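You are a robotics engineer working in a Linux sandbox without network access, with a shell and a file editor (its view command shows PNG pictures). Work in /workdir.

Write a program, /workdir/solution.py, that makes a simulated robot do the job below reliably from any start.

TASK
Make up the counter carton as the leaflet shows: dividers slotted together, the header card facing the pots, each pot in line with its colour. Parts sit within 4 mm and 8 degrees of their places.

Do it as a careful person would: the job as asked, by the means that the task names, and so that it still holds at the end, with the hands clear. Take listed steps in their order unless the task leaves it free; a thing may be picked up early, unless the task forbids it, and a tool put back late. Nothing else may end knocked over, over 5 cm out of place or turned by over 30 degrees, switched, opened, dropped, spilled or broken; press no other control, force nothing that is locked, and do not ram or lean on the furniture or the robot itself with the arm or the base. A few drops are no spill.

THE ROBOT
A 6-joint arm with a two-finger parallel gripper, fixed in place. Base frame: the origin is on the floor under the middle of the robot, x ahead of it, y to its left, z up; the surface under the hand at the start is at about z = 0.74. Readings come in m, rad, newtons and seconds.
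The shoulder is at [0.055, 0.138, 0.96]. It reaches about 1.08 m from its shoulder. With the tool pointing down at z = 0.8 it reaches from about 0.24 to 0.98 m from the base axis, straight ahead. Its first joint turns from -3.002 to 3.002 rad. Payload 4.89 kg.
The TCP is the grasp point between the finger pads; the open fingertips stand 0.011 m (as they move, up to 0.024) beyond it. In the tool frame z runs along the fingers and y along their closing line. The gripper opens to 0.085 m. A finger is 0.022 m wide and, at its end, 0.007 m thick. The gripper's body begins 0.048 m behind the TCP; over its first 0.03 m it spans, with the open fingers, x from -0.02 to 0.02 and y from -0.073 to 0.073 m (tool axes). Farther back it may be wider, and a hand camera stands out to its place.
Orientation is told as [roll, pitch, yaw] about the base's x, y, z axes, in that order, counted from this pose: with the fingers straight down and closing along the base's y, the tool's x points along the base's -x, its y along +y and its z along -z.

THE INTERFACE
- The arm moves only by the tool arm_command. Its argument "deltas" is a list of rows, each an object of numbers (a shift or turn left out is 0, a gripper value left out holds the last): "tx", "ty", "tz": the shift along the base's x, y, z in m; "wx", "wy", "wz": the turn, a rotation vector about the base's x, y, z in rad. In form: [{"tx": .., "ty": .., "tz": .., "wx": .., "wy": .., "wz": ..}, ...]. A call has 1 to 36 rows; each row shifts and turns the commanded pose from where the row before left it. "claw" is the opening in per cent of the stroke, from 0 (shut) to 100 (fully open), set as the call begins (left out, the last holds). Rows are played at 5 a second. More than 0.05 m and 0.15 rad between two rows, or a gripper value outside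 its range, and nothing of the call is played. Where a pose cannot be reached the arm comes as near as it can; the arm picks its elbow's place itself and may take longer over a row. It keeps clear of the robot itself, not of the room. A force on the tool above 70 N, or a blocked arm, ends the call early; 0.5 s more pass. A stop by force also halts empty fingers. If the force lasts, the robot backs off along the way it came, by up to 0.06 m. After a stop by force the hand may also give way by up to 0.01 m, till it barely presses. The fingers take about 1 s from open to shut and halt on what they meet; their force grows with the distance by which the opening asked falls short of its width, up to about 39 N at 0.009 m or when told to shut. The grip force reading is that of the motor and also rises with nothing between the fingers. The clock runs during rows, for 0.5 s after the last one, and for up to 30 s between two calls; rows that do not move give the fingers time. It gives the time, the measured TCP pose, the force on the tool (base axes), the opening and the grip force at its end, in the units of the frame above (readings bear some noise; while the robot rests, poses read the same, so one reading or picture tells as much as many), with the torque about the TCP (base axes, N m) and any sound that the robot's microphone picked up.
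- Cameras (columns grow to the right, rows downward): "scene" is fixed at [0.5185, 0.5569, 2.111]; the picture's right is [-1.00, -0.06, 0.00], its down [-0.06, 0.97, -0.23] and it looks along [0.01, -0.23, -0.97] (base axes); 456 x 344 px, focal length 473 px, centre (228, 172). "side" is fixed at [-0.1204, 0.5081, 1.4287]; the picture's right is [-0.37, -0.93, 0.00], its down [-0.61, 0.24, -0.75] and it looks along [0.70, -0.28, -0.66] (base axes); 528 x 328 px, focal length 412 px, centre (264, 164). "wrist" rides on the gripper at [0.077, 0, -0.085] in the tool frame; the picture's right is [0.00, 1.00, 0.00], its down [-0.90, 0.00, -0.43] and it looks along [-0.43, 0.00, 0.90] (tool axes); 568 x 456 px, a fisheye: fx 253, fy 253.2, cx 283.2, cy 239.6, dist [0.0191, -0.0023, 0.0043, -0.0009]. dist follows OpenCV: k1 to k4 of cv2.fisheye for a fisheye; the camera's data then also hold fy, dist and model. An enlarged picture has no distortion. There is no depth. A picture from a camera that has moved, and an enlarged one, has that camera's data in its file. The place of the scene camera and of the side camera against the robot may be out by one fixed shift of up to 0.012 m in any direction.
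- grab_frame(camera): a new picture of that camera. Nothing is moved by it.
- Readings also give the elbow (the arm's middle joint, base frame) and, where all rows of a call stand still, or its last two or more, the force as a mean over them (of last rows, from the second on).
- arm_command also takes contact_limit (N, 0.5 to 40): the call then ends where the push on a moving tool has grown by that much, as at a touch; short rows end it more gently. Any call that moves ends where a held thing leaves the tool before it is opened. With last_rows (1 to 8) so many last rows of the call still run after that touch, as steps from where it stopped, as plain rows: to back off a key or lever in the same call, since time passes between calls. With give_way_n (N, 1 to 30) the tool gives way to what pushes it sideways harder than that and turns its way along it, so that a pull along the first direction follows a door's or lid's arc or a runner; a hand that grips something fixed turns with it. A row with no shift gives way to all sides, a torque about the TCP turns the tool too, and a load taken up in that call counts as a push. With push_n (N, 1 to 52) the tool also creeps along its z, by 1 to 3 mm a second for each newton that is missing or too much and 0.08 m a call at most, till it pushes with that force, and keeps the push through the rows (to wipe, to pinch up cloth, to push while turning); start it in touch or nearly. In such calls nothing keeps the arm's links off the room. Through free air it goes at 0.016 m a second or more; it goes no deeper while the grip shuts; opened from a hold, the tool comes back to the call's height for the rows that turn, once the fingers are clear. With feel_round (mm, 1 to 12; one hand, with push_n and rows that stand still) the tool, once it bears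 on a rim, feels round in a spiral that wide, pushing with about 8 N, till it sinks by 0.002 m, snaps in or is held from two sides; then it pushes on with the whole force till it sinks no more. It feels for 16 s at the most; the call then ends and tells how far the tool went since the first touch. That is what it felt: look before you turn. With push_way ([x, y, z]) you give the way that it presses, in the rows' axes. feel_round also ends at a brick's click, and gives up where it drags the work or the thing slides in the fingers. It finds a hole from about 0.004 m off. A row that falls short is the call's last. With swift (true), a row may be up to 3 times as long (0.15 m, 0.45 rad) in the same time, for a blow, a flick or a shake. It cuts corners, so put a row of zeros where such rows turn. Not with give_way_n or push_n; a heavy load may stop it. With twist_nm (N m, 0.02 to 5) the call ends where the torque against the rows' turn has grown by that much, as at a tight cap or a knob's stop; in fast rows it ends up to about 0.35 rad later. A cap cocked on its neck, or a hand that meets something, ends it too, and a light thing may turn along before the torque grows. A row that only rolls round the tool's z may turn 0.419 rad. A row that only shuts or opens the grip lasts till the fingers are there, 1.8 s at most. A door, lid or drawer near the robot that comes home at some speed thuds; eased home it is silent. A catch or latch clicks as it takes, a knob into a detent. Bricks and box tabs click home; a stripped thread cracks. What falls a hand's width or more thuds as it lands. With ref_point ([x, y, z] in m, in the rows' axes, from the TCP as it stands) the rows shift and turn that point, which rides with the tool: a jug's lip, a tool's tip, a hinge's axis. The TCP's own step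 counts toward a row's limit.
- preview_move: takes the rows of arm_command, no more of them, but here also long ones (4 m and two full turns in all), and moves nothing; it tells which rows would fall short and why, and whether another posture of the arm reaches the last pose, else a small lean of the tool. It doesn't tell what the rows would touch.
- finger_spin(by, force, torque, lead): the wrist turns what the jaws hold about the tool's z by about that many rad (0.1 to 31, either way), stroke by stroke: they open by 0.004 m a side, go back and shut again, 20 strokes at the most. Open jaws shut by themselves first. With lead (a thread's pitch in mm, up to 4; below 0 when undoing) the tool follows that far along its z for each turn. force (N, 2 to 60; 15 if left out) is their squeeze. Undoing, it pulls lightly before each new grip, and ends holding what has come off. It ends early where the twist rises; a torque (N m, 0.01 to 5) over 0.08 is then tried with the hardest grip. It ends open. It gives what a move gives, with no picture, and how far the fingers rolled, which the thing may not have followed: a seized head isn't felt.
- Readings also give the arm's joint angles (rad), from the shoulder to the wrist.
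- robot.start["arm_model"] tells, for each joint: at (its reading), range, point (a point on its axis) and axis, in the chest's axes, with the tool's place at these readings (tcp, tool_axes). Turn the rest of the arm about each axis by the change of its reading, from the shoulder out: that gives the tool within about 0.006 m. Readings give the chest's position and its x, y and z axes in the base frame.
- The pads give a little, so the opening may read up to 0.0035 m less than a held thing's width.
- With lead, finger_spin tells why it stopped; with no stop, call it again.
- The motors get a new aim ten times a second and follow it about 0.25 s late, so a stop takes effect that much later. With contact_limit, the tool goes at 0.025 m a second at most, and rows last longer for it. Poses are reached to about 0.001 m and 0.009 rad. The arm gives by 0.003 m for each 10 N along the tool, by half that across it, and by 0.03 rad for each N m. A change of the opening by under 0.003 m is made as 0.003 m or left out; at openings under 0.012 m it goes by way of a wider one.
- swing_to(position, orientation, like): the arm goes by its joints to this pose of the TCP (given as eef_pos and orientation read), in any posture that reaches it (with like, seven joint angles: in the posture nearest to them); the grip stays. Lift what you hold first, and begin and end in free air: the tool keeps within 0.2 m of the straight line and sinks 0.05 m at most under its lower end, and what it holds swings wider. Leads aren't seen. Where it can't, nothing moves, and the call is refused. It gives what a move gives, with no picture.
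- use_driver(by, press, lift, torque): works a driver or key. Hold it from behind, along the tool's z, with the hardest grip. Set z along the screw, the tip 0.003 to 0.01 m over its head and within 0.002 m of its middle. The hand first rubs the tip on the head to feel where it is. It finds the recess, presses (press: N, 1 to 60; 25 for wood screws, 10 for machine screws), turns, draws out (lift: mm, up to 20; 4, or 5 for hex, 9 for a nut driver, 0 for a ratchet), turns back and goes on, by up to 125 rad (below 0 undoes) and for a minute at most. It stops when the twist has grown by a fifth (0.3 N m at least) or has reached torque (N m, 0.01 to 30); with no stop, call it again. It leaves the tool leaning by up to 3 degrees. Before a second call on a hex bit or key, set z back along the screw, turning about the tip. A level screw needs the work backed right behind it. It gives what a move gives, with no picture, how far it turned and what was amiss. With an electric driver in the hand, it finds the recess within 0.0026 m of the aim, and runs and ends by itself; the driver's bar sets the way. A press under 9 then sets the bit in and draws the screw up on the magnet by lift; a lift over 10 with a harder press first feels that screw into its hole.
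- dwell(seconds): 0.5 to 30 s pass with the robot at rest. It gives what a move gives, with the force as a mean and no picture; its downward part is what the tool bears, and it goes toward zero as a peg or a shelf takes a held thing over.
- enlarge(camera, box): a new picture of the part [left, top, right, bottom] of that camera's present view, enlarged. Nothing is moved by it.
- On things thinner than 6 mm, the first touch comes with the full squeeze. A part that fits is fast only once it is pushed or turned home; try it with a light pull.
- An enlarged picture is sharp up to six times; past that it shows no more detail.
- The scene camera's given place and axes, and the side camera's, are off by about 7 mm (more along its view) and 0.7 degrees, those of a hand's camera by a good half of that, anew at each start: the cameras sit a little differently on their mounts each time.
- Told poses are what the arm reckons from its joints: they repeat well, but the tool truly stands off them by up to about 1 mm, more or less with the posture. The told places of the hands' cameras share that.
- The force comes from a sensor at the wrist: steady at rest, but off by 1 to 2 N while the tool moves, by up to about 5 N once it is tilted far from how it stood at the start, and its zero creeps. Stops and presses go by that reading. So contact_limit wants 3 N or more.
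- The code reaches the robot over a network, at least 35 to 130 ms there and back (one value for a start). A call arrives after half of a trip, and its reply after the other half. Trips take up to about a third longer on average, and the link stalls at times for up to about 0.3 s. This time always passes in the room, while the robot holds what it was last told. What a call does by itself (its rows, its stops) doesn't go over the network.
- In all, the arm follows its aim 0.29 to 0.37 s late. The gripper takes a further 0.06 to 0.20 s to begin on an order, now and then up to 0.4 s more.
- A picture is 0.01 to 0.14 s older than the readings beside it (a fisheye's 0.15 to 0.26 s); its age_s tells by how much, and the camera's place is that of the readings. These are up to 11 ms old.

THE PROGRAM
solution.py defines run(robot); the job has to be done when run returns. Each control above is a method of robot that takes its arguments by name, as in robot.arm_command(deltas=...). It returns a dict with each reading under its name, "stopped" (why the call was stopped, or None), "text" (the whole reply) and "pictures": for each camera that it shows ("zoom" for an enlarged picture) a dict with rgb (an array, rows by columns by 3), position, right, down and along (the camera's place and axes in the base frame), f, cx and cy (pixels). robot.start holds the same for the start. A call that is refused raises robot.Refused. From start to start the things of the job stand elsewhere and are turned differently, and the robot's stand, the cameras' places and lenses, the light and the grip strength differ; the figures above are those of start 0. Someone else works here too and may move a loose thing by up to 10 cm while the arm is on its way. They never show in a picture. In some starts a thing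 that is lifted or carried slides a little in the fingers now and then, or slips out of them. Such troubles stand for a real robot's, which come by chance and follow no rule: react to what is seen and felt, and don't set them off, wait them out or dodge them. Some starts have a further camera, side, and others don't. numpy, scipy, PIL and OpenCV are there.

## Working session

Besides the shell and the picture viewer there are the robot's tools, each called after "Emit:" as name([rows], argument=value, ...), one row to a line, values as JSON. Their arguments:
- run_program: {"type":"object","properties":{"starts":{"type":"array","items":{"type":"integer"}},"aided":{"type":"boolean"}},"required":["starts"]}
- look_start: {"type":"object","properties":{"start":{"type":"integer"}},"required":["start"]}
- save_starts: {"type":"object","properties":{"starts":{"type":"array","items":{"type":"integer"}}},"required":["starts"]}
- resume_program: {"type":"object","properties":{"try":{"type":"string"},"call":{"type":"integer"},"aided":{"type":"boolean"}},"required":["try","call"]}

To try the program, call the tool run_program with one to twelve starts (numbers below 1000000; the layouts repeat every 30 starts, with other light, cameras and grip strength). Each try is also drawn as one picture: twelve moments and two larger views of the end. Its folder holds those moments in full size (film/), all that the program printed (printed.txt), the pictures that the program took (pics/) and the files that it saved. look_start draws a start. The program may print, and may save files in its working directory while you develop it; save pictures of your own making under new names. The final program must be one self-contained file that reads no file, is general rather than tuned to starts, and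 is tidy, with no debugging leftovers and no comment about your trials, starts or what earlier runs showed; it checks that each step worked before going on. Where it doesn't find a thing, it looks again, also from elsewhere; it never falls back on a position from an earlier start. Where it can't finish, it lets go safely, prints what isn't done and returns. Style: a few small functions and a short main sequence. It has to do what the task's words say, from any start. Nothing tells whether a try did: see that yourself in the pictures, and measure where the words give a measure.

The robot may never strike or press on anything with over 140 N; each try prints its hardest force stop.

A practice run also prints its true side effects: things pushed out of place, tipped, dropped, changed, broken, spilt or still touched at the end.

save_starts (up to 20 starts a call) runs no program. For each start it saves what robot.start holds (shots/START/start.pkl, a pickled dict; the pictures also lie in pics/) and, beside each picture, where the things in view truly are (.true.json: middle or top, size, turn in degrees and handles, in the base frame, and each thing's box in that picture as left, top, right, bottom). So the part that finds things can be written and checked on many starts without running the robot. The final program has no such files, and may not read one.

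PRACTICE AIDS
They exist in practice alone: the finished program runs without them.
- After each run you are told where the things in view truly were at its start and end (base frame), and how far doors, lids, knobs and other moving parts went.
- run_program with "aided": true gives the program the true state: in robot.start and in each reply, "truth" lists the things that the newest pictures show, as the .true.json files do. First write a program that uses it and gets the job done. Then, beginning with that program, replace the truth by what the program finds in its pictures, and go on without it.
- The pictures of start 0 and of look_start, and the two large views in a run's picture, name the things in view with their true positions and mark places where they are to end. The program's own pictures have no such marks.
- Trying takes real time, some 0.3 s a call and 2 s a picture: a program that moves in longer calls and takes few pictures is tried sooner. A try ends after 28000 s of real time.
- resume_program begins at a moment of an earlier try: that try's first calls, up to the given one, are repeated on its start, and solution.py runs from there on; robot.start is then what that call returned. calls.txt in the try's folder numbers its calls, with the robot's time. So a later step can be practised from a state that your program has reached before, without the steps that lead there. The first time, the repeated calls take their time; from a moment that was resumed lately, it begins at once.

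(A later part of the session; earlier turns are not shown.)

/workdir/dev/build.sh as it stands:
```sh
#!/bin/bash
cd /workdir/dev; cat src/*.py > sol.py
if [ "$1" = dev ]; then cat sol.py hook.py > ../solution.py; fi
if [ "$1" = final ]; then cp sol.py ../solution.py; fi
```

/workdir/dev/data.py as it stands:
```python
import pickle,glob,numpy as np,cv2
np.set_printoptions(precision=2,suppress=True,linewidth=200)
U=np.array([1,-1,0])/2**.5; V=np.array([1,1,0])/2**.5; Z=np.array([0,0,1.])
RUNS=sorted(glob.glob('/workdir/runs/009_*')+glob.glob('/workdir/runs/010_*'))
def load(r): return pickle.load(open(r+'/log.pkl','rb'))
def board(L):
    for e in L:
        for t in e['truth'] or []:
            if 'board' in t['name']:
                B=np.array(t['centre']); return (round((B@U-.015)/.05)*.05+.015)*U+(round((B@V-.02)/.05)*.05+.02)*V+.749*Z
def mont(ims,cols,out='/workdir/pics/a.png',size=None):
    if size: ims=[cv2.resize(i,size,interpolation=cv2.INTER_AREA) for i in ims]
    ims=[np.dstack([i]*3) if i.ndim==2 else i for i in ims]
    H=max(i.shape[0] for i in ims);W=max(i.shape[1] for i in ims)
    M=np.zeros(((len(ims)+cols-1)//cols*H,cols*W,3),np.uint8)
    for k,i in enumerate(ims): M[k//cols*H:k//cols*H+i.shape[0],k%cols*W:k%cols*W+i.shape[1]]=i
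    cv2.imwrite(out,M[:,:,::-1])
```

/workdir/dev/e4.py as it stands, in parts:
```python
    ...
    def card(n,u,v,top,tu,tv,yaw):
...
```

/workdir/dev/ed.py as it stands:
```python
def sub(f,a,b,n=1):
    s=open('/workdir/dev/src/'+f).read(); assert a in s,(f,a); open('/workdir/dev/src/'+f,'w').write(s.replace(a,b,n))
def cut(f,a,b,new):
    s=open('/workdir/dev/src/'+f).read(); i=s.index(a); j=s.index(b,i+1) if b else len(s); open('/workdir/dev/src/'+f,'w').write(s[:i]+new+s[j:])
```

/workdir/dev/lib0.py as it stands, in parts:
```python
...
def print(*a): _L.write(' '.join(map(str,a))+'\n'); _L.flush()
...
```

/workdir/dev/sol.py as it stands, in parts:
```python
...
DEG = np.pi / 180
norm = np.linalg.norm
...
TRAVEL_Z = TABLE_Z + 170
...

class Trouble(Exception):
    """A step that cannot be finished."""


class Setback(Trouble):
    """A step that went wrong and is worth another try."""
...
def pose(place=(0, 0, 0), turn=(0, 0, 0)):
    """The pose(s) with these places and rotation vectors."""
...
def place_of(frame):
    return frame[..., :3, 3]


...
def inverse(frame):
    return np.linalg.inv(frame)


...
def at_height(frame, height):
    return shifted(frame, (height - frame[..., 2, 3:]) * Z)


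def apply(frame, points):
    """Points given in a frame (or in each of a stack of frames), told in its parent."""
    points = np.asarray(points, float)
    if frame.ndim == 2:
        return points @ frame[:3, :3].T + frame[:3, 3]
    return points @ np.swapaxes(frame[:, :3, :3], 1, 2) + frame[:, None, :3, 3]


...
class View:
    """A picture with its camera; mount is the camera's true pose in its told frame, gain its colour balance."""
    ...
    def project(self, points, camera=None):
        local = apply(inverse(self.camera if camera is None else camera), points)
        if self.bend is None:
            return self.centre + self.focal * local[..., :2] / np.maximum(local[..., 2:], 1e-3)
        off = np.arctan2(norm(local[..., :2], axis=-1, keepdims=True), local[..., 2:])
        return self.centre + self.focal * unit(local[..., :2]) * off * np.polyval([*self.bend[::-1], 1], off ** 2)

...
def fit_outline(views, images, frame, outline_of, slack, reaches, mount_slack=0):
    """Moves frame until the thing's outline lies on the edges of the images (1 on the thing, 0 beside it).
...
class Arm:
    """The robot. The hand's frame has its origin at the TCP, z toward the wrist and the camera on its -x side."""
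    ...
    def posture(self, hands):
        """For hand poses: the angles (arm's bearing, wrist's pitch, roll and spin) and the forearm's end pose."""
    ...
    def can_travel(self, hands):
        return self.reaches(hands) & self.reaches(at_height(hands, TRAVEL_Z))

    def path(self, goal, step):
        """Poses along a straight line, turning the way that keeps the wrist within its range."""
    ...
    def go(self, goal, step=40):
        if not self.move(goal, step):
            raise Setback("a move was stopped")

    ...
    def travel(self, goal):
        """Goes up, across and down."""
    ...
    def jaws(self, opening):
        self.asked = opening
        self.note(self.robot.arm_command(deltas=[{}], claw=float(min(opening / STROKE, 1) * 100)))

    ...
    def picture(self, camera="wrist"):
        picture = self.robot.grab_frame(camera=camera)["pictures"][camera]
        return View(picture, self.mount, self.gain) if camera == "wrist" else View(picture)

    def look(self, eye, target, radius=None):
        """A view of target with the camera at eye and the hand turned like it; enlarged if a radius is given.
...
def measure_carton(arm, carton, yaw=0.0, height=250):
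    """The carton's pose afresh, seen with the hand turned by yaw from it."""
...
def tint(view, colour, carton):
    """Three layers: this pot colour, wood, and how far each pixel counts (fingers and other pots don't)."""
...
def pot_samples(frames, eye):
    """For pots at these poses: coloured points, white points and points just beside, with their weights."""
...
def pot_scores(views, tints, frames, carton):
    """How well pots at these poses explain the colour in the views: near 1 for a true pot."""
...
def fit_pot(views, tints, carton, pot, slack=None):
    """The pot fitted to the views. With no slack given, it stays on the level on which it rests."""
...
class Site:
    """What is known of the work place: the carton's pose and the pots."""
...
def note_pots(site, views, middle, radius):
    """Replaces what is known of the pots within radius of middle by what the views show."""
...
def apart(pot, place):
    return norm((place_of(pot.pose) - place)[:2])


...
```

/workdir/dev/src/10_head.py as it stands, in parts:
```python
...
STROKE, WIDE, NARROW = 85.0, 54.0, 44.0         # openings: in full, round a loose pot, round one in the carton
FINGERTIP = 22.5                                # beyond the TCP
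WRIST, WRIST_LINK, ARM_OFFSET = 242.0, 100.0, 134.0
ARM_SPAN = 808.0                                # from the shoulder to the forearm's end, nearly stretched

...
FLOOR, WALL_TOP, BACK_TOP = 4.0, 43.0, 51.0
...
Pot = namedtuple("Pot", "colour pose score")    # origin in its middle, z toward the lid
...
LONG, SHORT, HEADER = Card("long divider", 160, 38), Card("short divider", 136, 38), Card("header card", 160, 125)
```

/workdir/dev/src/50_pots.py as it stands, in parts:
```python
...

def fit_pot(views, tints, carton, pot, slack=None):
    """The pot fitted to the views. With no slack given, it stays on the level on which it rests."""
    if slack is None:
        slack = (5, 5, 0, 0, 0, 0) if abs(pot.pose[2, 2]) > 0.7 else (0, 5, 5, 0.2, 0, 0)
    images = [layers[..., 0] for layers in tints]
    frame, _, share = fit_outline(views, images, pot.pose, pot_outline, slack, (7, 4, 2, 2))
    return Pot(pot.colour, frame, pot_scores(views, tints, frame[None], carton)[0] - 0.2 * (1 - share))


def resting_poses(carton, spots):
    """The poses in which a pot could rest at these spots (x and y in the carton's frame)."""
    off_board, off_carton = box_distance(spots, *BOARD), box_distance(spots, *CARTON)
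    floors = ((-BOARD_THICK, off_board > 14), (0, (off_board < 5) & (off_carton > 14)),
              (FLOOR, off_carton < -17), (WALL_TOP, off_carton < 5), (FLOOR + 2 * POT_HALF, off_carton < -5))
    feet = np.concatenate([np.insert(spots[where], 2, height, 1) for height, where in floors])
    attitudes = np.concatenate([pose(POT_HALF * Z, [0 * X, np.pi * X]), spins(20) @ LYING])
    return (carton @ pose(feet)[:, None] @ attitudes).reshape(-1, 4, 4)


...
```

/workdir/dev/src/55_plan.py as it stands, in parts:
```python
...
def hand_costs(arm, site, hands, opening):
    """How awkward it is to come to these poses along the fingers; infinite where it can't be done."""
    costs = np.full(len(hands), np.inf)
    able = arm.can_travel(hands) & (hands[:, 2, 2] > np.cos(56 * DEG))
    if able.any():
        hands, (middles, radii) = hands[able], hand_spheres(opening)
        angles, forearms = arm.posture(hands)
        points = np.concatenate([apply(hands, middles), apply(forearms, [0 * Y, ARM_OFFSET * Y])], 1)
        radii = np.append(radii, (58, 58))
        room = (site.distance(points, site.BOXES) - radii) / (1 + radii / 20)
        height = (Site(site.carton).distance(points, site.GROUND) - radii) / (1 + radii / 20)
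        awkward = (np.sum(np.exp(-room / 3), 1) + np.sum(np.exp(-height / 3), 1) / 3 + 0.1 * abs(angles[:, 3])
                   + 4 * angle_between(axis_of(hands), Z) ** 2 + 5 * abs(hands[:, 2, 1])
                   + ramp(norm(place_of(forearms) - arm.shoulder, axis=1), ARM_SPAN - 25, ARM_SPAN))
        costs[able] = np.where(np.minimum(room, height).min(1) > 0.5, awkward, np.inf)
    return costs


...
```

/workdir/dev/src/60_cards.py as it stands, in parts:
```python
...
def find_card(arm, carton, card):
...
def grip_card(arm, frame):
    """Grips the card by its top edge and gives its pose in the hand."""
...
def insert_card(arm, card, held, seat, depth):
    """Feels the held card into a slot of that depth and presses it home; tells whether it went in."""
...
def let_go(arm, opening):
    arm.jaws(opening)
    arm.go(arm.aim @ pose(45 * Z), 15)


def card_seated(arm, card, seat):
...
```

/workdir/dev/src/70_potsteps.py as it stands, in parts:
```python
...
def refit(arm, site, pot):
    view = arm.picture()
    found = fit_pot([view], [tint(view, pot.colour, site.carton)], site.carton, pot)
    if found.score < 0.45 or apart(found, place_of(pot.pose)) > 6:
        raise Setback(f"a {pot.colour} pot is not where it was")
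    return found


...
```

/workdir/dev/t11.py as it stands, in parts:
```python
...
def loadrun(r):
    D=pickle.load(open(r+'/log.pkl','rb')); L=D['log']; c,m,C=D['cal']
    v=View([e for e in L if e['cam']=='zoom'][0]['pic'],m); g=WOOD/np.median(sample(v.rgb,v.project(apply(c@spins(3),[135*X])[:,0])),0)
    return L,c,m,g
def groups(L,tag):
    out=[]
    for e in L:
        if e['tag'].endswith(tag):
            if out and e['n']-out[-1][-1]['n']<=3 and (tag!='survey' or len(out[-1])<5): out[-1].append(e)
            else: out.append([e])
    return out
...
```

```bash
cd /workdir/dev; cat src/60_cards.py src/70_potsteps.py src/90_main.py; cat hook.py; cat rep.py; cat ed.py
```

```text
# ---------------------------------------------------------------- cards

def face_outline(card, eye):
    """Top edge and both ends of the face that looks at the eye."""
    x, y, low = card.length / 2, np.copysign(CARD_THICK / 2, eye[1]), 10 - card.height
    return np.concatenate([edge((4 - x, y, 0), (x - 4, y, 0), Z, 20),
                           edge((-x, y, -5), (-x, y, low), -X, 20), edge((x, y, -5), (x, y, low), X, 20)])


def top_outline(card, _):
    """Both sides of the top edge."""
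    x, y = card.length / 2 - 4, CARD_THICK / 2
    return np.concatenate([edge((-x, side * y, 0), (x, side * y, 0), side * Y, 40) for side in (-1, 1)])


def darkness(view):
    return -np.log(view.rgb[..., 0] + 60)


def spot_card(view, carton, card):
    """The rough pose of the nearest such card that stands to the left of the carton, or None."""
    x, y = np.mgrid[-420:-100:1.5, -130:130:2.5].reshape(2, -1)
    frames = carton @ pose(np.stack([x, y, 0 * x + card.height], 1), 90 * DEG * Z)
    outline, image = face_outline(card, -Y)[::2], darkness(view)
    inside, outside = (sample(image, view.project(apply(frames, outline[:, 0] + by * outline[:, 2]))) for by in (-3, 3))
    scores = ramp(inside - outside, 0.02, 0.2).reshape(len(frames), 3, -1).mean(2).min(1)
    good = scores > max(0.4, 0.7 * scores.max())
    if good.any():
        return frames[np.argmax(scores * (x > x[good].max() - 15))]


def find_card(arm, carton, card):
    for eye in ((-40, -25, 330), (-150, 30, 380), (-100, -80, 280)):
        frame = spot_card(arm.look(carton @ pose(eye, 90 * DEG * Z), apply(carton, (-250, 0, 60)), 200), carton, card)
        if frame is not None:
            views = [arm.look(frame @ pose((0, side, 215)), apply(frame, -20 * Z), 105) for side in (-70, 70)]
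            frame, _, share = fit_outline(views, [darkness(view) for view in views], frame,
                                          partial(face_outline, card), (5, 5, 2, 0.02, 0, 0.05), (4, 2, 1, 1))
            if share > 0.6:
                return frame
    raise Trouble(f"no {card.name} stands in the rack")


def grip_card(arm, frame):
    """Grips the card by its top edge and gives its pose in the hand."""
    level = pose(place_of(frame), turn_of(frame) * Z)
    arm.jaws(17)
    arm.travel(level @ pose(36 * Z))
    if arm.feel(level @ pose(CARD_GRIP * Z), 6):
        raise Setback("the fingers met something beside a card")
    along, _, down = place_of(inverse(arm.hand) @ frame)
    arm.jaws(0)
    if not arm.holds(CARD_THICK):
        raise Setback("the fingers missed a card")
    return pose((along, 0, down))


def line_up(arm, goal, held, card):
    """Comes at goal from other sides until the card's lower corners are where they should be."""
    corners = apply(held, [(side * card.length / 2, 0, -card.height) for side in (-1, 1)])
    for allowed in np.arange(0.4, 1.0, 0.04):
        arm.go(goal)
        if np.abs(apply(inverse(goal) @ arm.hand, corners) - corners)[:, :2].max() < allowed:
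            return
        arm.go(goal @ pose(RANDOM.uniform(-2, 2, 3) + 2 * Z, RANDOM.uniform(-0.02, 0.02, 3)))
    arm.go(goal)


def insert_card(arm, card, held, seat, depth):
    """Feels the held card into a slot of that depth and presses it home; tells whether it went in."""
    arm.travel(seat @ pose((depth + 25) * Z) @ inverse(held))
    for along, across in ((0, 0), (1.3, 0), (-1.3, 0), (0, 1), (0, -1), (2.6, 0), (-2.6, 0)):
        home = seat @ pose((along, across, 0)) @ inverse(held)
        line_up(arm, home @ pose((depth + 18) * Z), held, card)
        arm.feel(home @ pose(-3 * Z), 5, 3)
        if arm.hand[2, 3] - home[2, 3] < depth - 8:
            return True
        arm.go(home @ pose((depth + 18) * Z))
    return False


def let_go(arm, opening):
    arm.jaws(opening)
    arm.go(arm.aim @ pose(45 * Z), 15)


def card_seated(arm, card, seat):
    sides = (-50, 50) if card is not HEADER else (-110, -60)
    views = [arm.look(seat @ pose((0, side, 215)), apply(seat, -20 * Z), 105) for side in sides]
    outline, sign = (face_outline, 1) if card is HEADER else (top_outline, -1)
    found, _, share = fit_outline(views, [sign * darkness(view) for view in views], seat,
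                                  partial(outline, card), (1, 5, 10, 0.02, 0.1, 0.05), (5, 2, 1, 1))
    ends = np.outer((-0.5, 0.5), card.length * X)
    return share > 0.45 and norm(apply(found, ends) - apply(seat, ends), axis=1).max() < 3.5, share, inverse(seat) @ found


def pack_card(arm, carton, card, x, y):
    """Takes a card from the rack to its slot in the carton; gives the carton's pose."""
    yaw = 90 * DEG * (card is SHORT)
    for _ in range(4):
        racked = find_card(arm, carton, card)
        held = grip_card(arm, racked)
        arm.go(arm.aim @ pose(25 * Z), 8)
        arm.go(arm.aim @ pose(70 * Z))
        carton = measure_carton(arm, carton, yaw, max(250, card.height + 185))
        seat = carton @ pose((x, y, FLOOR + card.height), yaw * Z)
        if insert_card(arm, card, held, seat, WALL_TOP - FLOOR):
            let_go(arm, 14)
            card_seated(arm, card, seat)
            return carton
        raise Trouble("x")


def slide_header(arm, carton):
    """Draws the header half out of the rack, where it would be in the hand's way."""
    header = find_card(arm, carton, HEADER)
    grip_card(arm, header)
    foot = apply(inverse(carton) @ header, -HEADER.height * Z)
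    grip = carton @ pose((foot[0], foot[1], HEADER.height + CARD_GRIP + 2), 90 * DEG * Z)
    arm.go(grip)
    arm.feel(grip @ pose(105 * X), 10, 5)
    arm.feel(arm.aim @ pose(-5 * Z), 4, 2)
    let_go(arm, 20)


# ---------------------------------------------------------------- packing pots

def note_pots(site, views, middle, radius):
    """Replaces what is known of the pots within radius of middle by what the views show."""
    spots = np.mgrid[-330:600:7, -270:300:7].reshape(2, -1).T.astype(float)
    spots = spots[norm(spots - apply(inverse(site.carton), middle)[:2], axis=1) < radius + 35]
    found = [pot for colour in COLOURS for pot in find_pots(views, site.carton, colour, spots)
             if apart(pot, middle) < radius + 10]
    site.pots = found + [pot for pot in site.pots if apart(pot, middle) > radius
                         and all(apart(pot, place_of(new.pose)) > 25 for new in found)]


def apart(pot, place):
    return norm((place_of(pot.pose) - place)[:2])


def survey(arm, site):
    """Looks the whole work place over, each time from slightly other places."""
    arm.jaws(STROKE)
    views = []
    for x, y in ((-120, -70), (80, 10), (220, -130), (400, -110), (330, 60)):
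        eye = site.carton @ pose(RANDOM.uniform(-25, 25, 3) + (x, y, 330), 75 * DEG * Z)
        views.append(arm.look(eye, apply(eye, -330 * Z)))
    note_pots(site, views, place_of(site.carton), 1000)


def inspect(arm, site, place):
    """Looks closely at the pots round a place."""
    arm.jaws(STROKE)
    facing = pose(place, np.arctan2(*(place - arm.shoulder)[1::-1]) * Z)
    note_pots(site, [arm.look(facing @ pose((x, y, 220)), place) for x, y in ((20, -85), (-100, 0), (20, 85))], place, 100)


def refit(arm, site, pot):
    view = arm.picture()
    found = fit_pot([view], [tint(view, pot.colour, site.carton)], site.carton, pot)
    if found.score < 0.45 or apart(found, place_of(pot.pose)) > 6:
        raise Setback(f"a {pot.colour} pot is not where it was")
    return found


def pick_pot(arm, site, pot):
    """Grips and lifts the pot; gives the hand's pose in its frame."""
    opening = NARROW if box_distance(place_of(inverse(site.carton) @ pot.pose)[:2], *CARTON) < 0 else WIDE
    grasp = plan_grasp(arm, site, pot, opening)
    arm.travel(pot.pose @ grasp @ pose(60 * Z))
    arm.jaws(opening)
    pot = refit(arm, site, pot)
    arm.go(pot.pose @ grasp @ pose(45 * Z))
    if arm.feel(pot.pose @ grasp, 5, 5):
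        if norm(place_of(arm.hand - pot.pose @ grasp)) > 6:
            raise Setback("the fingers met something beside a pot")
        arm.go(arm.aim @ pose(2 * Z))
    pot = refit(arm, site, pot)
    along, _, down = place_of(inverse(arm.hand) @ pot.pose)
    arm.jaws(POT_SQUEEZE)
    if not arm.holds(2 * BODY_RADIUS):
        raise Setback("the fingers missed a pot")
    arm.go(shifted(arm.aim, 60 * Z), 15)
    return pose(turn=turn_of(grasp)) @ pose((-along, 0, -down))


def lower_pot(arm, rest, grasp):
    """Sets the held pot down, unless it meets something on the way; tells whether it did."""
    hand = rest @ grasp
    arm.travel(shifted(hand, 80 * Z))
    arm.feel(shifted(hand, -6 * Z))
    if arm.hand[2, 3] - hand[2, 3] > 20 and arm.holds(2 * BODY_RADIUS):
        return False
    let_go(arm, NARROW)
    return True


def move_pot(arm, site, pot, cell):
    """Takes a pot to the cell, or a step nearer to that; gives the place where it is to be looked for."""
    grasp = pick_pot(arm, site, pot)
    for _ in range(5):
        rest = plan_rest(arm, site, grasp, cell)
        if lower_pot(arm, rest, grasp):
            return place_of(rest)
        site.pots.append(Pot(None, rest, 0))
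    raise Trouble("a pot could not be set down")


def sits(pot, colour, cell):
    return (pot.colour == colour and norm(place_of(pot.pose - cell)) < 3
            and angle_between(axis_of(pot.pose), Z) < 6 * DEG)


def pack_pots(arm, site):
    survey(arm, site)
    for _ in range(30):
        cells = [(colour, site.carton @ pose((COLUMN_PITCH * (column - 1), ROW_PITCH * row, FLOOR + POT_HALF)))
                 for column, colour in enumerate(COLOURS) for row in (1, 0, -1)]
        empty = [cell for cell in cells if not any(sits(pot, *cell) for pot in site.pots)]
        if not empty:
            return
        colour, cell = empty[0]
        spare = [pot for pot in site.pots if pot.colour and not any(sits(pot, *other) for other in cells)
                 and (pot.colour == colour or apart(pot, place_of(cell)) < 35)]
        try:
            if not spare:
                raise Setback(f"no {colour} pot is in sight")
            pot = min(spare, key=lambda pot: apart(pot, place_of(cell)))
            site.pots = [other for other in site.pots if other is not pot]
            place = move_pot(arm, site, pot, cell if pot.colour == colour else None)
            in_cell = norm(place - place_of(cell)) < 1
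            inspect(arm, site, apply(site.carton, POT_HALF * Z) if in_cell else place)
        except Setback as setback:
            print(setback)
            let_go(arm, max(arm.gap, NARROW))
            survey(arm, site)
    raise Trouble("not every pot is in its cell")


def run(robot):
    arm = Arm(robot)
    carton = calibrate(arm)
    carton = pack_card(arm, carton, LONG, 0, ROW_PITCH / 2)
    slide_header(arm, carton)
    carton = pack_card(arm, carton, LONG, 0, -ROW_PITCH / 2)
    carton = pack_card(arm, carton, SHORT, COLUMN_PITCH / 2, 0)
    carton = pack_card(arm, carton, SHORT, -COLUMN_PITCH / 2, 0)
    pack_pots(arm, Site(carton))
    carton = pack_card(arm, carton, HEADER, 0, 74)


# ================= dev hook
import pickle as _pk, time as _t, traceback as _tb
_LOG=[]; _F=open('log.txt','w'); _S={'r':None,'truth':None}
np.set_printoptions(precision=2,suppress=True,linewidth=200)
def _p(*a): _F.write(' '.join(map(str,a))+'\n'); _F.flush()
class _Proxy:
    def __init__(s,r): s.r=r; s.start=r.start; s.Refused=r.Refused; s.n=0; _S['r']=r.start; _S['truth']=r.start.get('truth'); _S['p']=s
    def __getattr__(s,name):
        def f(**kw):
            r=getattr(s.r,name)(**kw); s.n+=1; _S['truth']=r.get('truth') or _S['truth']
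            if 'eef_pos' in r: _S['r']=r
            q=_S['r']
            for k,pic in (r.get('pictures') or {}).items():
                _LOG.append(dict(tag='/'.join(_STK),cam=k,n=s.n,pic=pic,pos=q['eef_pos'],ori=q['orientation'],gap=q['finger_gap'],truth=r.get('truth'))); _p('  '*len(_STK),f'#{s.n} pic{len(_LOG)-1}',k)
            if name=='arm_command' and (r['stopped'] or 'claw' in kw or 'contact_limit' in kw or 'sound' in r['text'] or 'heard' in r['text']):
                _p('  '*len(_STK),f'#{s.n}',{k:round(v,1) for k,v in kw.items() if k!='deltas'},_loc(1000*np.array(r['eef_pos'])),'F',r['wrist_force'],'gap',r['finger_gap'],str(r['stopped'])[:60],[l for l in r['text'].split('\n') if 'sound' in l or 'heard' in l] or '')
            return r
        return f
def _loc(p):
    c=_S.get('C'); return np.round(apply(inverse(c),p) if c is not None else p,1)
def _fmt(x):
    if isinstance(x,np.ndarray) and x.shape==(4,4):
        l=inverse(_S['C'])@x if 'C' in _S and x[2,3]>400 else x
        return f'<{np.round(place_of(l),1)} {np.round(turn_of(l)/DEG,1)}>'
    if isinstance(x,Card): return x.name
    if isinstance(x,Pot):
        l=inverse(_S['C'])@x.pose; T=[t for t in _S['truth'] or [] if x.colour in t['name']]
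        t=min(T,key=lambda t:norm(1000*np.array(t['centre'])-place_of(x.pose))) if T else None
        e=f" err{np.round(place_of(l)-_loc(1000*np.array(t['centre'])))} t{t['tilt']}" if t else ''
        return f'{x.colour}{np.round(place_of(l),1)} tilt{angle_between(axis_of(l),Z)/DEG:.0f} s{x.score:.2f}{e}'
    if isinstance(x,(list,tuple)): return '('+', '.join(filter(None,map(_fmt,x)))+')'
    if isinstance(x,(float,np.floating)): return f'{x:.2f}'
    if isinstance(x,(str,int,bool,np.bool_)) or x is None or (isinstance(x,np.ndarray) and x.size<8): return str(x)
    return ''
_STK=[]
def _wrap(n):
    f=globals()[n]
    def g(*a,**k):
        _p('  '*len(_STK),'>',n,_fmt(a),'#%d'%_S['p'].n); _STK.append(n); t=_t.process_time()
        try: r=f(*a,**k)
        except Exception as e: _STK.pop(); _p('  '*len(_STK),'!',n,repr(e)); raise
        _STK.pop()
        if n=='calibrate':
            U=np.array([1,-1,0])/2**.5; V=np.array([1,1,0])/2**.5; B=place_of(r)
            _S['C']=pose((round((B@U-15)/50)*50+15)*U+(round((B@V-65)/50)*50+65)*V+749*Z,-45*DEG*Z); _S['cal']=(r,a[0].mount,_S['C'])
        _p('  '*len(_STK),'<',n,_fmt(r),f'{_t.process_time()-t:.1f}s')
        if n in('inspect','survey'):
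            for q in a[1].pots:
                if q.colour and (n=='survey' or apart(q,a[2])<110): _p('  '*len(_STK),'    =',_fmt(q))
        for c in a:
            if isinstance(c,Card): _p('  '*len(_STK),'  true',[(_loc(1000*np.array(t['centre'])).tolist(),t['yaw'],t['tilt']) for t in _S['truth'] or [] if c.name in t['name'] or 'counter' in t['name']])
        return r
    globals()[n]=g
for _n in 'calibrate measure_carton find_card grip_card insert_card card_seated pack_card slide_header inspect survey pick_pot put_pot held_pot plan_grasp plan_rest lower_pot refit move_pot give_up'.split():
    if _n in globals(): _wrap(_n)
_run=run
def run(robot):
    try: _run(_Proxy(robot))
    except Exception: print(_tb.format_exc()[-200:]); _p(_tb.format_exc())
    finally: _p('clock',_S['r']['clock']); _pk.dump(dict(log=_LOG,cal=_S.get('cal')),open('log.pkl','wb'))
import sys,re,glob,numpy as np
for r in sys.argv[1:]:
    T=open(r+'/log.txt').read().split('\n'); print('==',r,T[-2],'picks',sum('> pick_pot' in l for l in T))
    tries=[];ins=False;cur=''
    for l in T:
        if '> insert_card' in l: tries.append(0); ins=True
        elif 'insert_card' in l: ins=False
        elif ins and 'contact_limit' in l: tries[-1]+=1
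        if l.startswith(' > '): cur=l[3:60]
        if 'left the' in l or l.startswith(' ! ') or 'heard' in l or 'seated (False' in l or 'seated False' in l or ('stopped in' in l and 'contact_limit' not in l): print('   ',cur,'|',re.sub(r' F \[.*?\]','',l.strip())[:130])
    print('    probes',tries)
def sub(f,a,b,n=1):
    s=open('/workdir/dev/src/'+f).read(); assert a in s,(f,a); open('/workdir/dev/src/'+f,'w').write(s.replace(a,b,n))
def cut(f,a,b,new):
    s=open('/workdir/dev/src/'+f).read(); i=s.index(a); j=s.index(b,i+1) if b else len(s); open('/workdir/dev/src/'+f,'w').write(s[:i]+new+s[j:])
```

```bash
cd /workdir; ls runs; tail -40 runs/014_start41/log.txt | cut -c1-220; tail -5 runs/014_start41/calls.txt | cut -c1-600
```

```text
002_start1
004_start0
005_start0
006_start0
007_start0
008_start6
009_start1
009_start2
009_start3
009_start4
010_start1006
010_start11
010_start118
010_start13
010_start17
010_start50
010_start7
010_start86
011_start26
012_start26
013_start56
014_start22
014_start37
014_start41
014_start56
  File "solution.py", line 901, in pack_pots
    place = move_pot(arm, site, pot, cell if pot.colour == colour else None)
  File "solution.py", line 962, in g
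    try: r=f(*a,**k)
           ~^^^^^^^^
  File "solution.py", line 871, in move_pot
    grasp = pick_pot(arm, site, pot)
  File "solution.py", line 962, in g
    try: r=f(*a,**k)
           ~^^^^^^^^
  File "solution.py", line 841, in pick_pot
    arm.travel(pot.pose @ grasp @ pose(60 * Z))
    ~~~~~~~~~~^^^^^^^^^^^^^^^^^^^^^^^^^^^^^^^^^
  File "solution.py", line 315, in travel
    self.go(at_height(goal, height))
    ~~~~~~~^^^^^^^^^^^^^^^^^^^^^^^^^
  File "solution.py", line 304, in go
    raise Setback("a move was stopped")
<run_path>.Setback: a move was stopped

During handling of the above exception, another exception occurred:

Traceback (most recent call last):
  File "solution.py", line 980, in run
    try: _run(_Proxy(robot))
         ~~~~^^^^^^^^^^^^^^^
  File "solution.py", line 919, in run
    pack_pots(arm, Site(carton))
    ~~~~~~~~~^^^^^^^^^^^^^^^^^^^
  File "solution.py", line 906, in pack_pots
    let_go(arm, max(arm.gap, NARROW))
    ~~~~~~^^^^^^^^^^^^^^^^^^^^^^^^^^^
  File "solution.py", line 754, in let_go
    arm.go(arm.aim @ pose(45 * Z), 15)
    ~~~~~~^^^^^^^^^^^^^^^^^^^^^^^^^^^^
  File "solution.py", line 304, in go
    raise Setback("a move was stopped")
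<run_path>.Setback: a move was stopped

clock 719.2
435 705.8 s arm_command
436 705.9 s grab_frame
437 717.5 s arm_command
438 718.4 s arm_command
439 719.2 s arm_command
```

View /workdir/start0/pics/000_side.png

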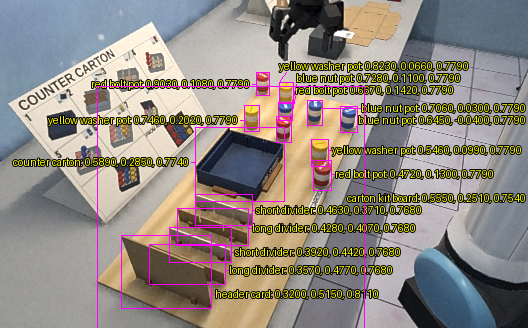

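```bash
cd /workdir; grep -n "Traceback" runs/014_start41/log.txt | head -2; n=$(grep -n "Traceback" runs/014_start41/log.txt | head -1 | cut -d: -f1); sed -n "$((n-22)),$((n))p" runs/014_start41/log.txt | cut -c1-220; cat dev/t11.py | head -30; python3 -c "
import pickle
s=pickle.load(open('shots/0/start.pkl','rb')); print(s['arm_model']); print({k:v for k,v in s.items() if k not in ('pictures','arm_model','text')})"
```

```text
506:Traceback (most recent call last):
529:Traceback (most recent call last):
   #428 pic102 wrist
   #430 pic103 wrist
   #432 pic104 wrist
   #434 pic105 wrist
   #436 pic106 wrist
 < survey None 8.3s
     = red[-54.5 -45.7  34.1] tilt0 s0.87 err[0. 1. 0.] t0
     = red[-54.8  49.3  34.1] tilt0 s0.88 err[0. 0. 0.] t0
     = red[-54.4   0.1  34.1] tilt0 s0.89 err[ 0. -0.  0.] t0
     = blue[  1.3 -46.1  34.1] tilt0 s0.85 err[1. 0. 0.] t0
     = blue[-0.4 47.7 34.1] tilt0 s0.83 err[0. 1. 0.] t0
     = blue[ 1.4 -0.3 34.1] tilt0 s0.81 err[ 1. -1.  0.] t0
     = yellow[ -41.7 -135.    30.1] tilt0 s0.91 err[0. 0. 0.] t0
     = yellow[147.5  29.6  19.1] tilt90 s0.87 err[1. 0. 0.] t90
     = yellow[259.1 172.6  10.1] tilt90 s0.77 err[ 1. -0.  0.] t90
 > move_pot (yellow[147.5  29.6  19.1] tilt90 s0.87 err[1. 0. 0.] t90, <[55.3 47.7 34.1] [0.  0.  0.1]>) #436
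   > pick_pot (yellow[147.5  29.6  19.1] tilt90 s0.87 err[1. 0. 0.] t90) #436
     > plan_grasp (yellow[147.5  29.6  19.1] tilt90 s0.87 err[1. 0. 0.] t90, 54.00) #436
     < plan_grasp <[-10.3   0.   26.8] [  0. -70.   0.]> 0.4s
   ! pick_pot Setback('a move was stopped')
 ! move_pot Setback('a move was stopped')
 #438 {'claw': 99.5} [209.5  42.  171.7] F [1.3, -0.8, 0.0] gap 0.0846 None 
Traceback (most recent call last):
from data import *
from sol import *
import sys,time,itertools
def loadrun(r):
    D=pickle.load(open(r+'/log.pkl','rb')); L=D['log']; c,m,C=D['cal']
    v=View([e for e in L if e['cam']=='zoom'][0]['pic'],m); g=WOOD/np.median(sample(v.rgb,v.project(apply(c@spins(3),[135*X])[:,0])),0)
    return L,c,m,g
def groups(L,tag):
    out=[]
    for e in L:
        if e['tag'].endswith(tag):
            if out and e['n']-out[-1][-1]['n']<=3 and (tag!='survey' or len(out[-1])<5): out[-1].append(e)
            else: out.append([e])
    return out
if __name__=='__main__':
  for r in sys.argv[3:]:
    L,c,m,g=loadrun(r); tag=sys.argv[1]
    for es in eval('groups(L,tag)['+sys.argv[2]+']'):
        vs=[View(e['pic'],m,g) for e in es]; T={tuple(np.round(t['centre'],2)):t for e in es for t in e['truth'] if 'pot' in t['name']}
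        site=Site(c); t0=time.time()
        mid=place_of(c) if tag=='survey' else np.mean([place_of(v.camera) for v in vs],0); R=1000 if tag=='survey' else 100
        note_pots(site,vs,mid,R); good=[];fp=[];err=[]
        for p in site.pots:
            k=min(T,key=lambda k:norm(np.array(k)*1000-place_of(p.pose))) if T else None
            d=norm(np.array(T[k]['centre'])*1000-place_of(p.pose)) if T else 99
            if d<6 and p.colour in T[k]['name'] and abs(angle_between(axis_of(p.pose),Z)/DEG-T[k]['tilt'])<10: good.append(p.score);err.append(d);T.pop(k)
            else: fp.append((p.colour[0],np.round(place_of(inverse(c)@p.pose)).astype(int).tolist(),round(float(p.score),2),round(float(p.pose[2,2]),1)))
        print(r[-6:],es[0]['n'],f'{time.time()-t0:.1f}s n={len(good)} min={min(good+[1]):.2f} err={max(err+[0]):.1f}','FP',fp,'MISS',[(t['name'][0],np.round(apply(inverse(c),np.array(k)*1000)).astype(int).tolist(),t['tilt']) for k,t in T.items() if norm((np.array(k)*1000-mid)[:2])<R])
{'at': [0.03805, 0.04485, 0.0, 1.75371, 1.79769, 1.56975, 0.0384], 'range': [[-2.96706, 2.96706], [-1.65806, 1.95477], [0.0, 0.0], [0.03491, 2.86234], [-1.15192, 4.76475], [-2.96706, 2.96706], [-3.05433, 3.05433]], 'point': [[0.06, 0.0, 0.0], [0.0548, 0.1379, 0.0], [0.0548, 0.1379, 0.0], [0.0788, 0.0077, 0.4246], [0.4604, 0.0222, 0.3361], [0.4556, 0.1491, 0.3361], [0.5554, 0.153, 0.236]], 'axis': [[0.0, 0.0, 1.0], [-0.038, 0.9993, 0.0], [0.0, 0.0, 0.0], [-0.038, 0.9993, 0.0], [0.038, -0.9993, 0.0], [-0.9993, -0.038, 0.0007], [-0.0008, 0.001, -1.0]], 'slides': [False, False, False, False, False, False, False], 'tcp': [0.5553, 0.1532, 0.094], 'tool_axes': [[-1.0, 0.0003, 0.0008], [0.0003, 1.0, 0.001], [-0.0008, 0.001, -1.0]]}
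{'stopped': None, 'clock': 0.0, 'eef_pos': [0.5552, 0.1532, 1.054], 'orientation': [0.002, 0.0, 0.0], 'wrist_force': [0.0, 0.0, 0.0], 'wrist_torque': [0.0, 0.0, 0.0], 'finger_gap': 0.0852, 'grip_force': 0.0, 'joint angles': [0.038, 0.045, 0.0, 1.754, 1.798, 1.569, 0.038], 'elbow': [0.0788, 0.0083, 1.385], 'chest position': [0.0001, 0.0001, 0.9601], 'chest axes': [[1.0, 0.0, 0.0], [0.0, 1.0, 0.0], [0.0, 0.0, 1.0]]}
```

```bash
cd /workdir/dev; ./build.sh; cat > t12.py <<'E'
from t11 import *
L,c,m,g=loadrun('../runs/014_start41')
e=L[-1]; print(e['pos'],e['ori'])
class R: pass
import pickle
r=R(); r.start=pickle.load(open('../shots/11/start.pkl','rb'))
arm=Arm.__new__(Arm); arm.shoulder=1000*np.add(r.start["chest position"], r.start["arm_model"]["point"][0]); print(arm.shoulder)
t=[t for t in e['truth'] if 'yellow' in t['name']]; print(t)
site=Site(c); vs=[View(x['pic'],m,g) for x in L[-5:]]
note_pots(site,vs,apply(c,(147,30,0)),50)
p=site.pots[0]; G=pose((-10.3,0,26.8),-70*DEG*Y)
h=p.pose@G
hs=np.stack([h,h@pose(60*Z),at_height(h,TRAVEL_Z),at_height(h@pose(60*Z),TRAVEL_Z)])
a,f=arm.posture(hs); print(a/DEG, norm(place_of(f)-arm.shoulder,axis=1), apply(inverse(c),place_of(hs)))
arm.aim=pose(1000*np.array(e['pos']),Rotation.from_euler('xyz',e['ori']).as_rotvec())
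P=arm.path(hs[3],40); a,f=arm.posture(P); print(len(P),norm(place_of(f)-arm.shoulder,axis=1).round())
E
python3 t12.py
```

```text
[0.9952, 0.0523, 0.9833] [-0.121, -0.215, 0.532]
[ 60.    0.2 960. ]
[{'name': 'yellow washer pot', 'centre': [0.853, 0.129, 0.768], 'size': [0.038, 0.038, 0.06], 'yaw': -125.0, 'tilt': 90, 'foot_top_z': [0.745, 0.791]}, {'name': 'yellow washer pot', 'centre': [0.603, 0.146, 0.779], 'size': [0.038, 0.038, 0.06], 'yaw': 97.0, 'tilt': 0, 'foot_top_z': [0.749, 0.809]}, {'name': 'yellow washer pot', 'centre': [1.033, 0.152, 0.759], 'size': [0.038, 0.038, 0.06], 'yaw': 125.0, 'tilt': 90, 'foot_top_z': [0.736, 0.782]}]
[[ -4.43  17.43   9.97 -28.89]
 [ -5.1   17.54   9.77 -28.24]
 [ -4.43  17.43   9.97 -28.89]
 [ -5.1   17.54   9.77 -28.24]] [783.96 807.46 807.37 823.14] [[173.49  33.94  29.3 ]
 [193.69  37.54  85.68]
 [173.49  33.94 160.88]
 [193.69  37.54 160.88]]
12 [806. 808. 809. 810. 812. 814. 815. 817. 819. 820. 822. 823.]
```

```bash
cd /workdir; grep -n -B12 -m1 "! refit" runs/014_start37/log.txt | cut -c1-200; grep -n -B6 -m1 "! refit" runs/014_start56/log.txt | cut -c1-200; cat dev/data.py
```

```text
187-     = red[-55.2  47.7  33.7] tilt0 s0.84 err[-1.  0. -0.] t0
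188- > move_pot (red[258.9 172.3   9.7] tilt90 s0.82 err[ 1. -1. -0.] t90, <[-54.2  -0.2  33.7] [ 0.  0. -0.]>) #210
189-   > pick_pot (red[258.9 172.3   9.7] tilt90 s0.82 err[ 1. -1. -0.] t90) #210
190-     > plan_grasp (red[258.9 172.3   9.7] tilt90 s0.82 err[ 1. -1. -0.] t90, 54.00) #210
191-     < plan_grasp <[-15.    0.  -23.5] [  -0. -110.   -0.]> 0.2s
192-     #213 {'claw': 63.5} [256.3 128.7  81.3] F [0.4, 1.0, -0.5] gap 0.054 None 
193-     > refit (red[258.9 172.3   9.7] tilt90 s0.82 err[ 1. -1. -0.] t90) #213
194-       #214 pic53 wrist
195-     < refit red[258.9 173.6   9.7] tilt90 s0.63 err[ 1.  0. -0.] t90 0.1s
196-     #216 {'contact_limit': 5} [258.  149.8  24.5] F [0.2, 0.4, -0.7] gap 0.054 None 
197-     > refit (red[258.9 173.6   9.7] tilt90 s0.63 err[ 1.  0. -0.] t90) #216
198-       #217 pic54 wrist
199:     ! refit Setback('a red pot is not where it was')
677-   > pick_pot (yellow[441.4  78.8  10.2] tilt90 s0.66 err[-2.  0.  1.] t90) #564
678-     > plan_grasp (yellow[441.4  78.8  10.2] tilt90 s0.66 err[-2.  0.  1.] t90, 54.00) #564
679-     < plan_grasp <[-13.4  -3.6 -26. ] [  15.7 -119.2    9.1]> 0.2s
680-     #567 {'claw': 63.5} [387.7  55.5  73.7] F [-1.5, 0.9, 0.8] gap 0.054 None 
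681-     > refit (yellow[441.4  78.8  10.2] tilt90 s0.66 err[-2.  0.  1.] t90) #567
682-       #568 pic137 wrist
683:     ! refit Setback('a yellow pot is not where it was')
import pickle,glob,numpy as np,cv2
np.set_printoptions(precision=2,suppress=True,linewidth=200)
U=np.array([1,-1,0])/2**.5; V=np.array([1,1,0])/2**.5; Z=np.array([0,0,1.])
RUNS=sorted(glob.glob('/workdir/runs/009_*')+glob.glob('/workdir/runs/010_*'))
def load(r): return pickle.load(open(r+'/log.pkl','rb'))
def board(L):
    for e in L:
        for t in e['truth'] or []:
            if 'board' in t['name']:
                B=np.array(t['centre']); return (round((B@U-.015)/.05)*.05+.015)*U+(round((B@V-.02)/.05)*.05+.02)*V+.749*Z
def mont(ims,cols,out='/workdir/pics/a.png',size=None):
    if size: ims=[cv2.resize(i,size,interpolation=cv2.INTER_AREA) for i in ims]
    ims=[np.dstack([i]*3) if i.ndim==2 else i for i in ims]
    H=max(i.shape[0] for i in ims);W=max(i.shape[1] for i in ims)
    M=np.zeros(((len(ims)+cols-1)//cols*H,cols*W,3),np.uint8)
    for k,i in enumerate(ims): M[k//cols*H:k//cols*H+i.shape[0],k%cols*W:k%cols*W+i.shape[1]]=i
    cv2.imwrite(out,M[:,:,::-1])
```

```bash
cd /workdir/dev; cat > t13.py <<'E'
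from t11 import *
ims=[]
for r,ks,pl,col in (('../runs/014_start37',(53,54),(258.9,173.6,9.7),'red'),('../runs/014_start56',(137,),(441.4,78.8,10.2),'yellow')):
    L,c,m,g=loadrun(r)
    site=Site(c); es=groups(L,'survey')[0]
    note_pots(site,[View(e['pic'],m,g) for e in es],apply(c,pl),30); p=site.pots[0]
    for k in ks:
        v=View(L[k]['pic'],m,g); T=tint(v,col,c)
        f=fit_pot([v],[T],c,p); print(k,f.score,apart(f,place_of(p.pose)),pot_scores([v],[T],p.pose[None],c))
        im=np.clip(v.rgb,0,255).astype(np.uint8).copy()
        for (pts,w),cc in zip(pot_samples(f.pose[None],place_of(v.camera)),((255,0,255),(0,255,255),(0,255,0))):
            for q,ww in zip(v.project(pts[0]),w[0]):
                if ww>0: cv2.circle(im,tuple(q.round().astype(int)),1,cc,-1)
        ims+= [im[150:450,140:440],(T[150:450,140:440]*255).astype(np.uint8)]
mont(ims,6)
E
python3 t13.py
```

```text
53 0.6320818599291275 1.2307312403252966 [0.68]
54 0.13643486739744703 1.2807830540226135 [0.24]
137 0.3720528349706692 0.6045079381037696 [0.43]
```

View /workdir/pics/a.png

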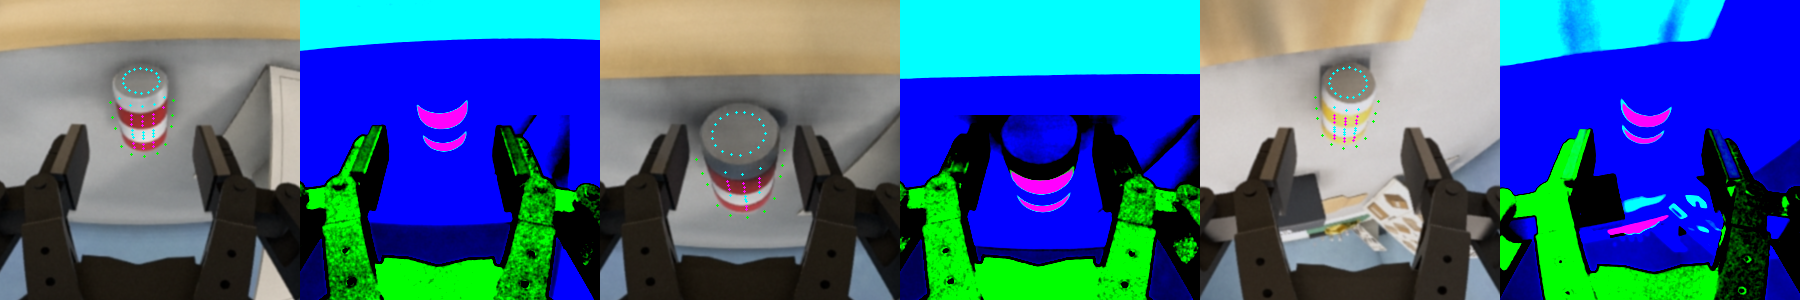

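```bash
cd /workdir/dev; cat > e1.py <<'E'
from ed import *
cut('50_pots.py','def fit_pot(','def resting_poses','''def resting_slack(frame):
    """How a pot at this pose may shift and turn while it stays on the level on which it rests."""
    return (5, 5, 0, 0, 0, 0) if abs(frame[2, 2]) > 0.7 else (0, 5, 5, 0.2, 0, 0)


def fit_pot(views, tints, carton, pot, slack=None):
    images = [layers[..., 0] for layers in tints]
    frame, _, share = fit_outline(views, images, pot.pose, pot_outline, slack or resting_slack(pot.pose), (7, 4, 2, 2))
    return Pot(pot.colour, frame, pot_scores(views, tints, frame[None], carton)[0] - 0.2 * (1 - share))


''')
cut('70_potsteps.py','def refit(','def pick_pot','''def refit(arm, site, pot):
    """The pot as the hand's camera shows it now."""
    view = arm.picture()
    frame, _, share = fit_outline([view], [tint(view, pot.colour, site.carton)[..., 0]], pot.pose, pot_outline,
                                  resting_slack(pot.pose), (7, 4, 2, 2))
    DBG(share)
    if share < 0.35 or apart(pot, place_of(frame)) > 6:
        raise Setback(f"a {pot.colour} pot is not where it was")
    return pot._replace(pose=frame)


''')
sub('55_plan.py','able = arm.can_travel(hands) & (hands[:, 2, 2] > np.cos(56 * DEG))','able = hands[:, 2, 2] > np.cos(56 * DEG)\n    able &= arm.can_travel(hands) & arm.can_travel(hands @ pose(HOVER * Z))')
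sub('70_potsteps.py','pose(60 * Z))\n    arm.jaws(opening)','pose(HOVER * Z))\n    arm.jaws(opening)')
sub('10_head.py','FINGERTIP = 22.5                                # beyond the TCP\n','FINGERTIP = 22.5                                # beyond the TCP\nHOVER = 60.0                                    # the hand comes this far along its fingers to a grip\n')
sub('10_head.py','class Trouble','def DBG(*a): pass\n\n\nclass Trouble')
cut('60_cards.py','    return share > 0.45 and norm','def slide_header','''    DBG(share, inverse(seat) @ found)
    return share > 0.45 and norm(apply(found, ends) - apply(seat, ends), axis=1).max() < 3.5


def pack_card(arm, carton, card, x, y):
    """Takes a card from the rack to its slot in the carton; gives the carton's pose."""
    yaw = 90 * DEG * (card is SHORT)
    for _ in range(4):
        carton = measure_carton(arm, carton, yaw)
        seat = carton @ pose((x, y, FLOOR + card.height), yaw * Z)
        racked = find_card(arm, carton, card)
        try:
            held = grip_card(arm, racked)
            arm.go(arm.aim @ pose((WALL_TOP + 25) * Z), 10)
            if insert_card(arm, card, held, seat, WALL_TOP - FLOOR):
                let_go(arm, 14)
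                card_seated(arm, card, seat)
                return carton
            raise Trouble("x")
        except Setback:
            let_go(arm, 40)
            dropped_views(arm, carton, card)


def dropped_views(arm, carton, card):
    arm.jaws(STROKE)
    p = place_of(inverse(carton) @ arm.hand) * (1, 1, 0)
    for x, y in ((-110, 0), (0, -110), (110, 0), (0, 110)):
        arm.look(carton @ pose(p + (x, y, 330), 90 * DEG * Z), apply(carton, p), 200)


''')
sub('60_cards.py','    arm.travel(seat @ pose((depth + 25) * Z) @ inverse(held))','    arm.go(seat @ pose((depth + 25) * Z) @ inverse(held), 25)')
E
python3 e1.py; sed -i 's/^_STK=\[\]/_STK=[]\ndef DBG(*a): _p("  "*len(_STK),"dbg",_fmt(a))/; s/give_up/give_up dropped_views/' hook.py
sed -i 's/^    pack_pots(arm, Site(carton))/    #pack_pots(arm, Site(carton))/' src/90_main.py; ./build.sh dev
```

```text
Traceback (most recent call last):
  File "/workdir/dev/e1.py", line 29, in <module>
    sub('10_head.py','class Trouble','def DBG(*a): pass\n\n\nclass Trouble')
    ~~~^^^^^^^^^^^^^^^^^^^^^^^^^^^^^^^^^^^^^^^^^^^^^^^^^^^^^^^^^^^^^^^^^^^^^
  File "/workdir/dev/ed.py", line 2, in sub
    s=open('/workdir/dev/src/'+f).read(); assert a in s,(f,a); open('/workdir/dev/src/'+f,'w').write(s.replace(a,b,n))
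                                                 ^^^^^^
AssertionError: ('10_head.py', 'class Trouble')
```

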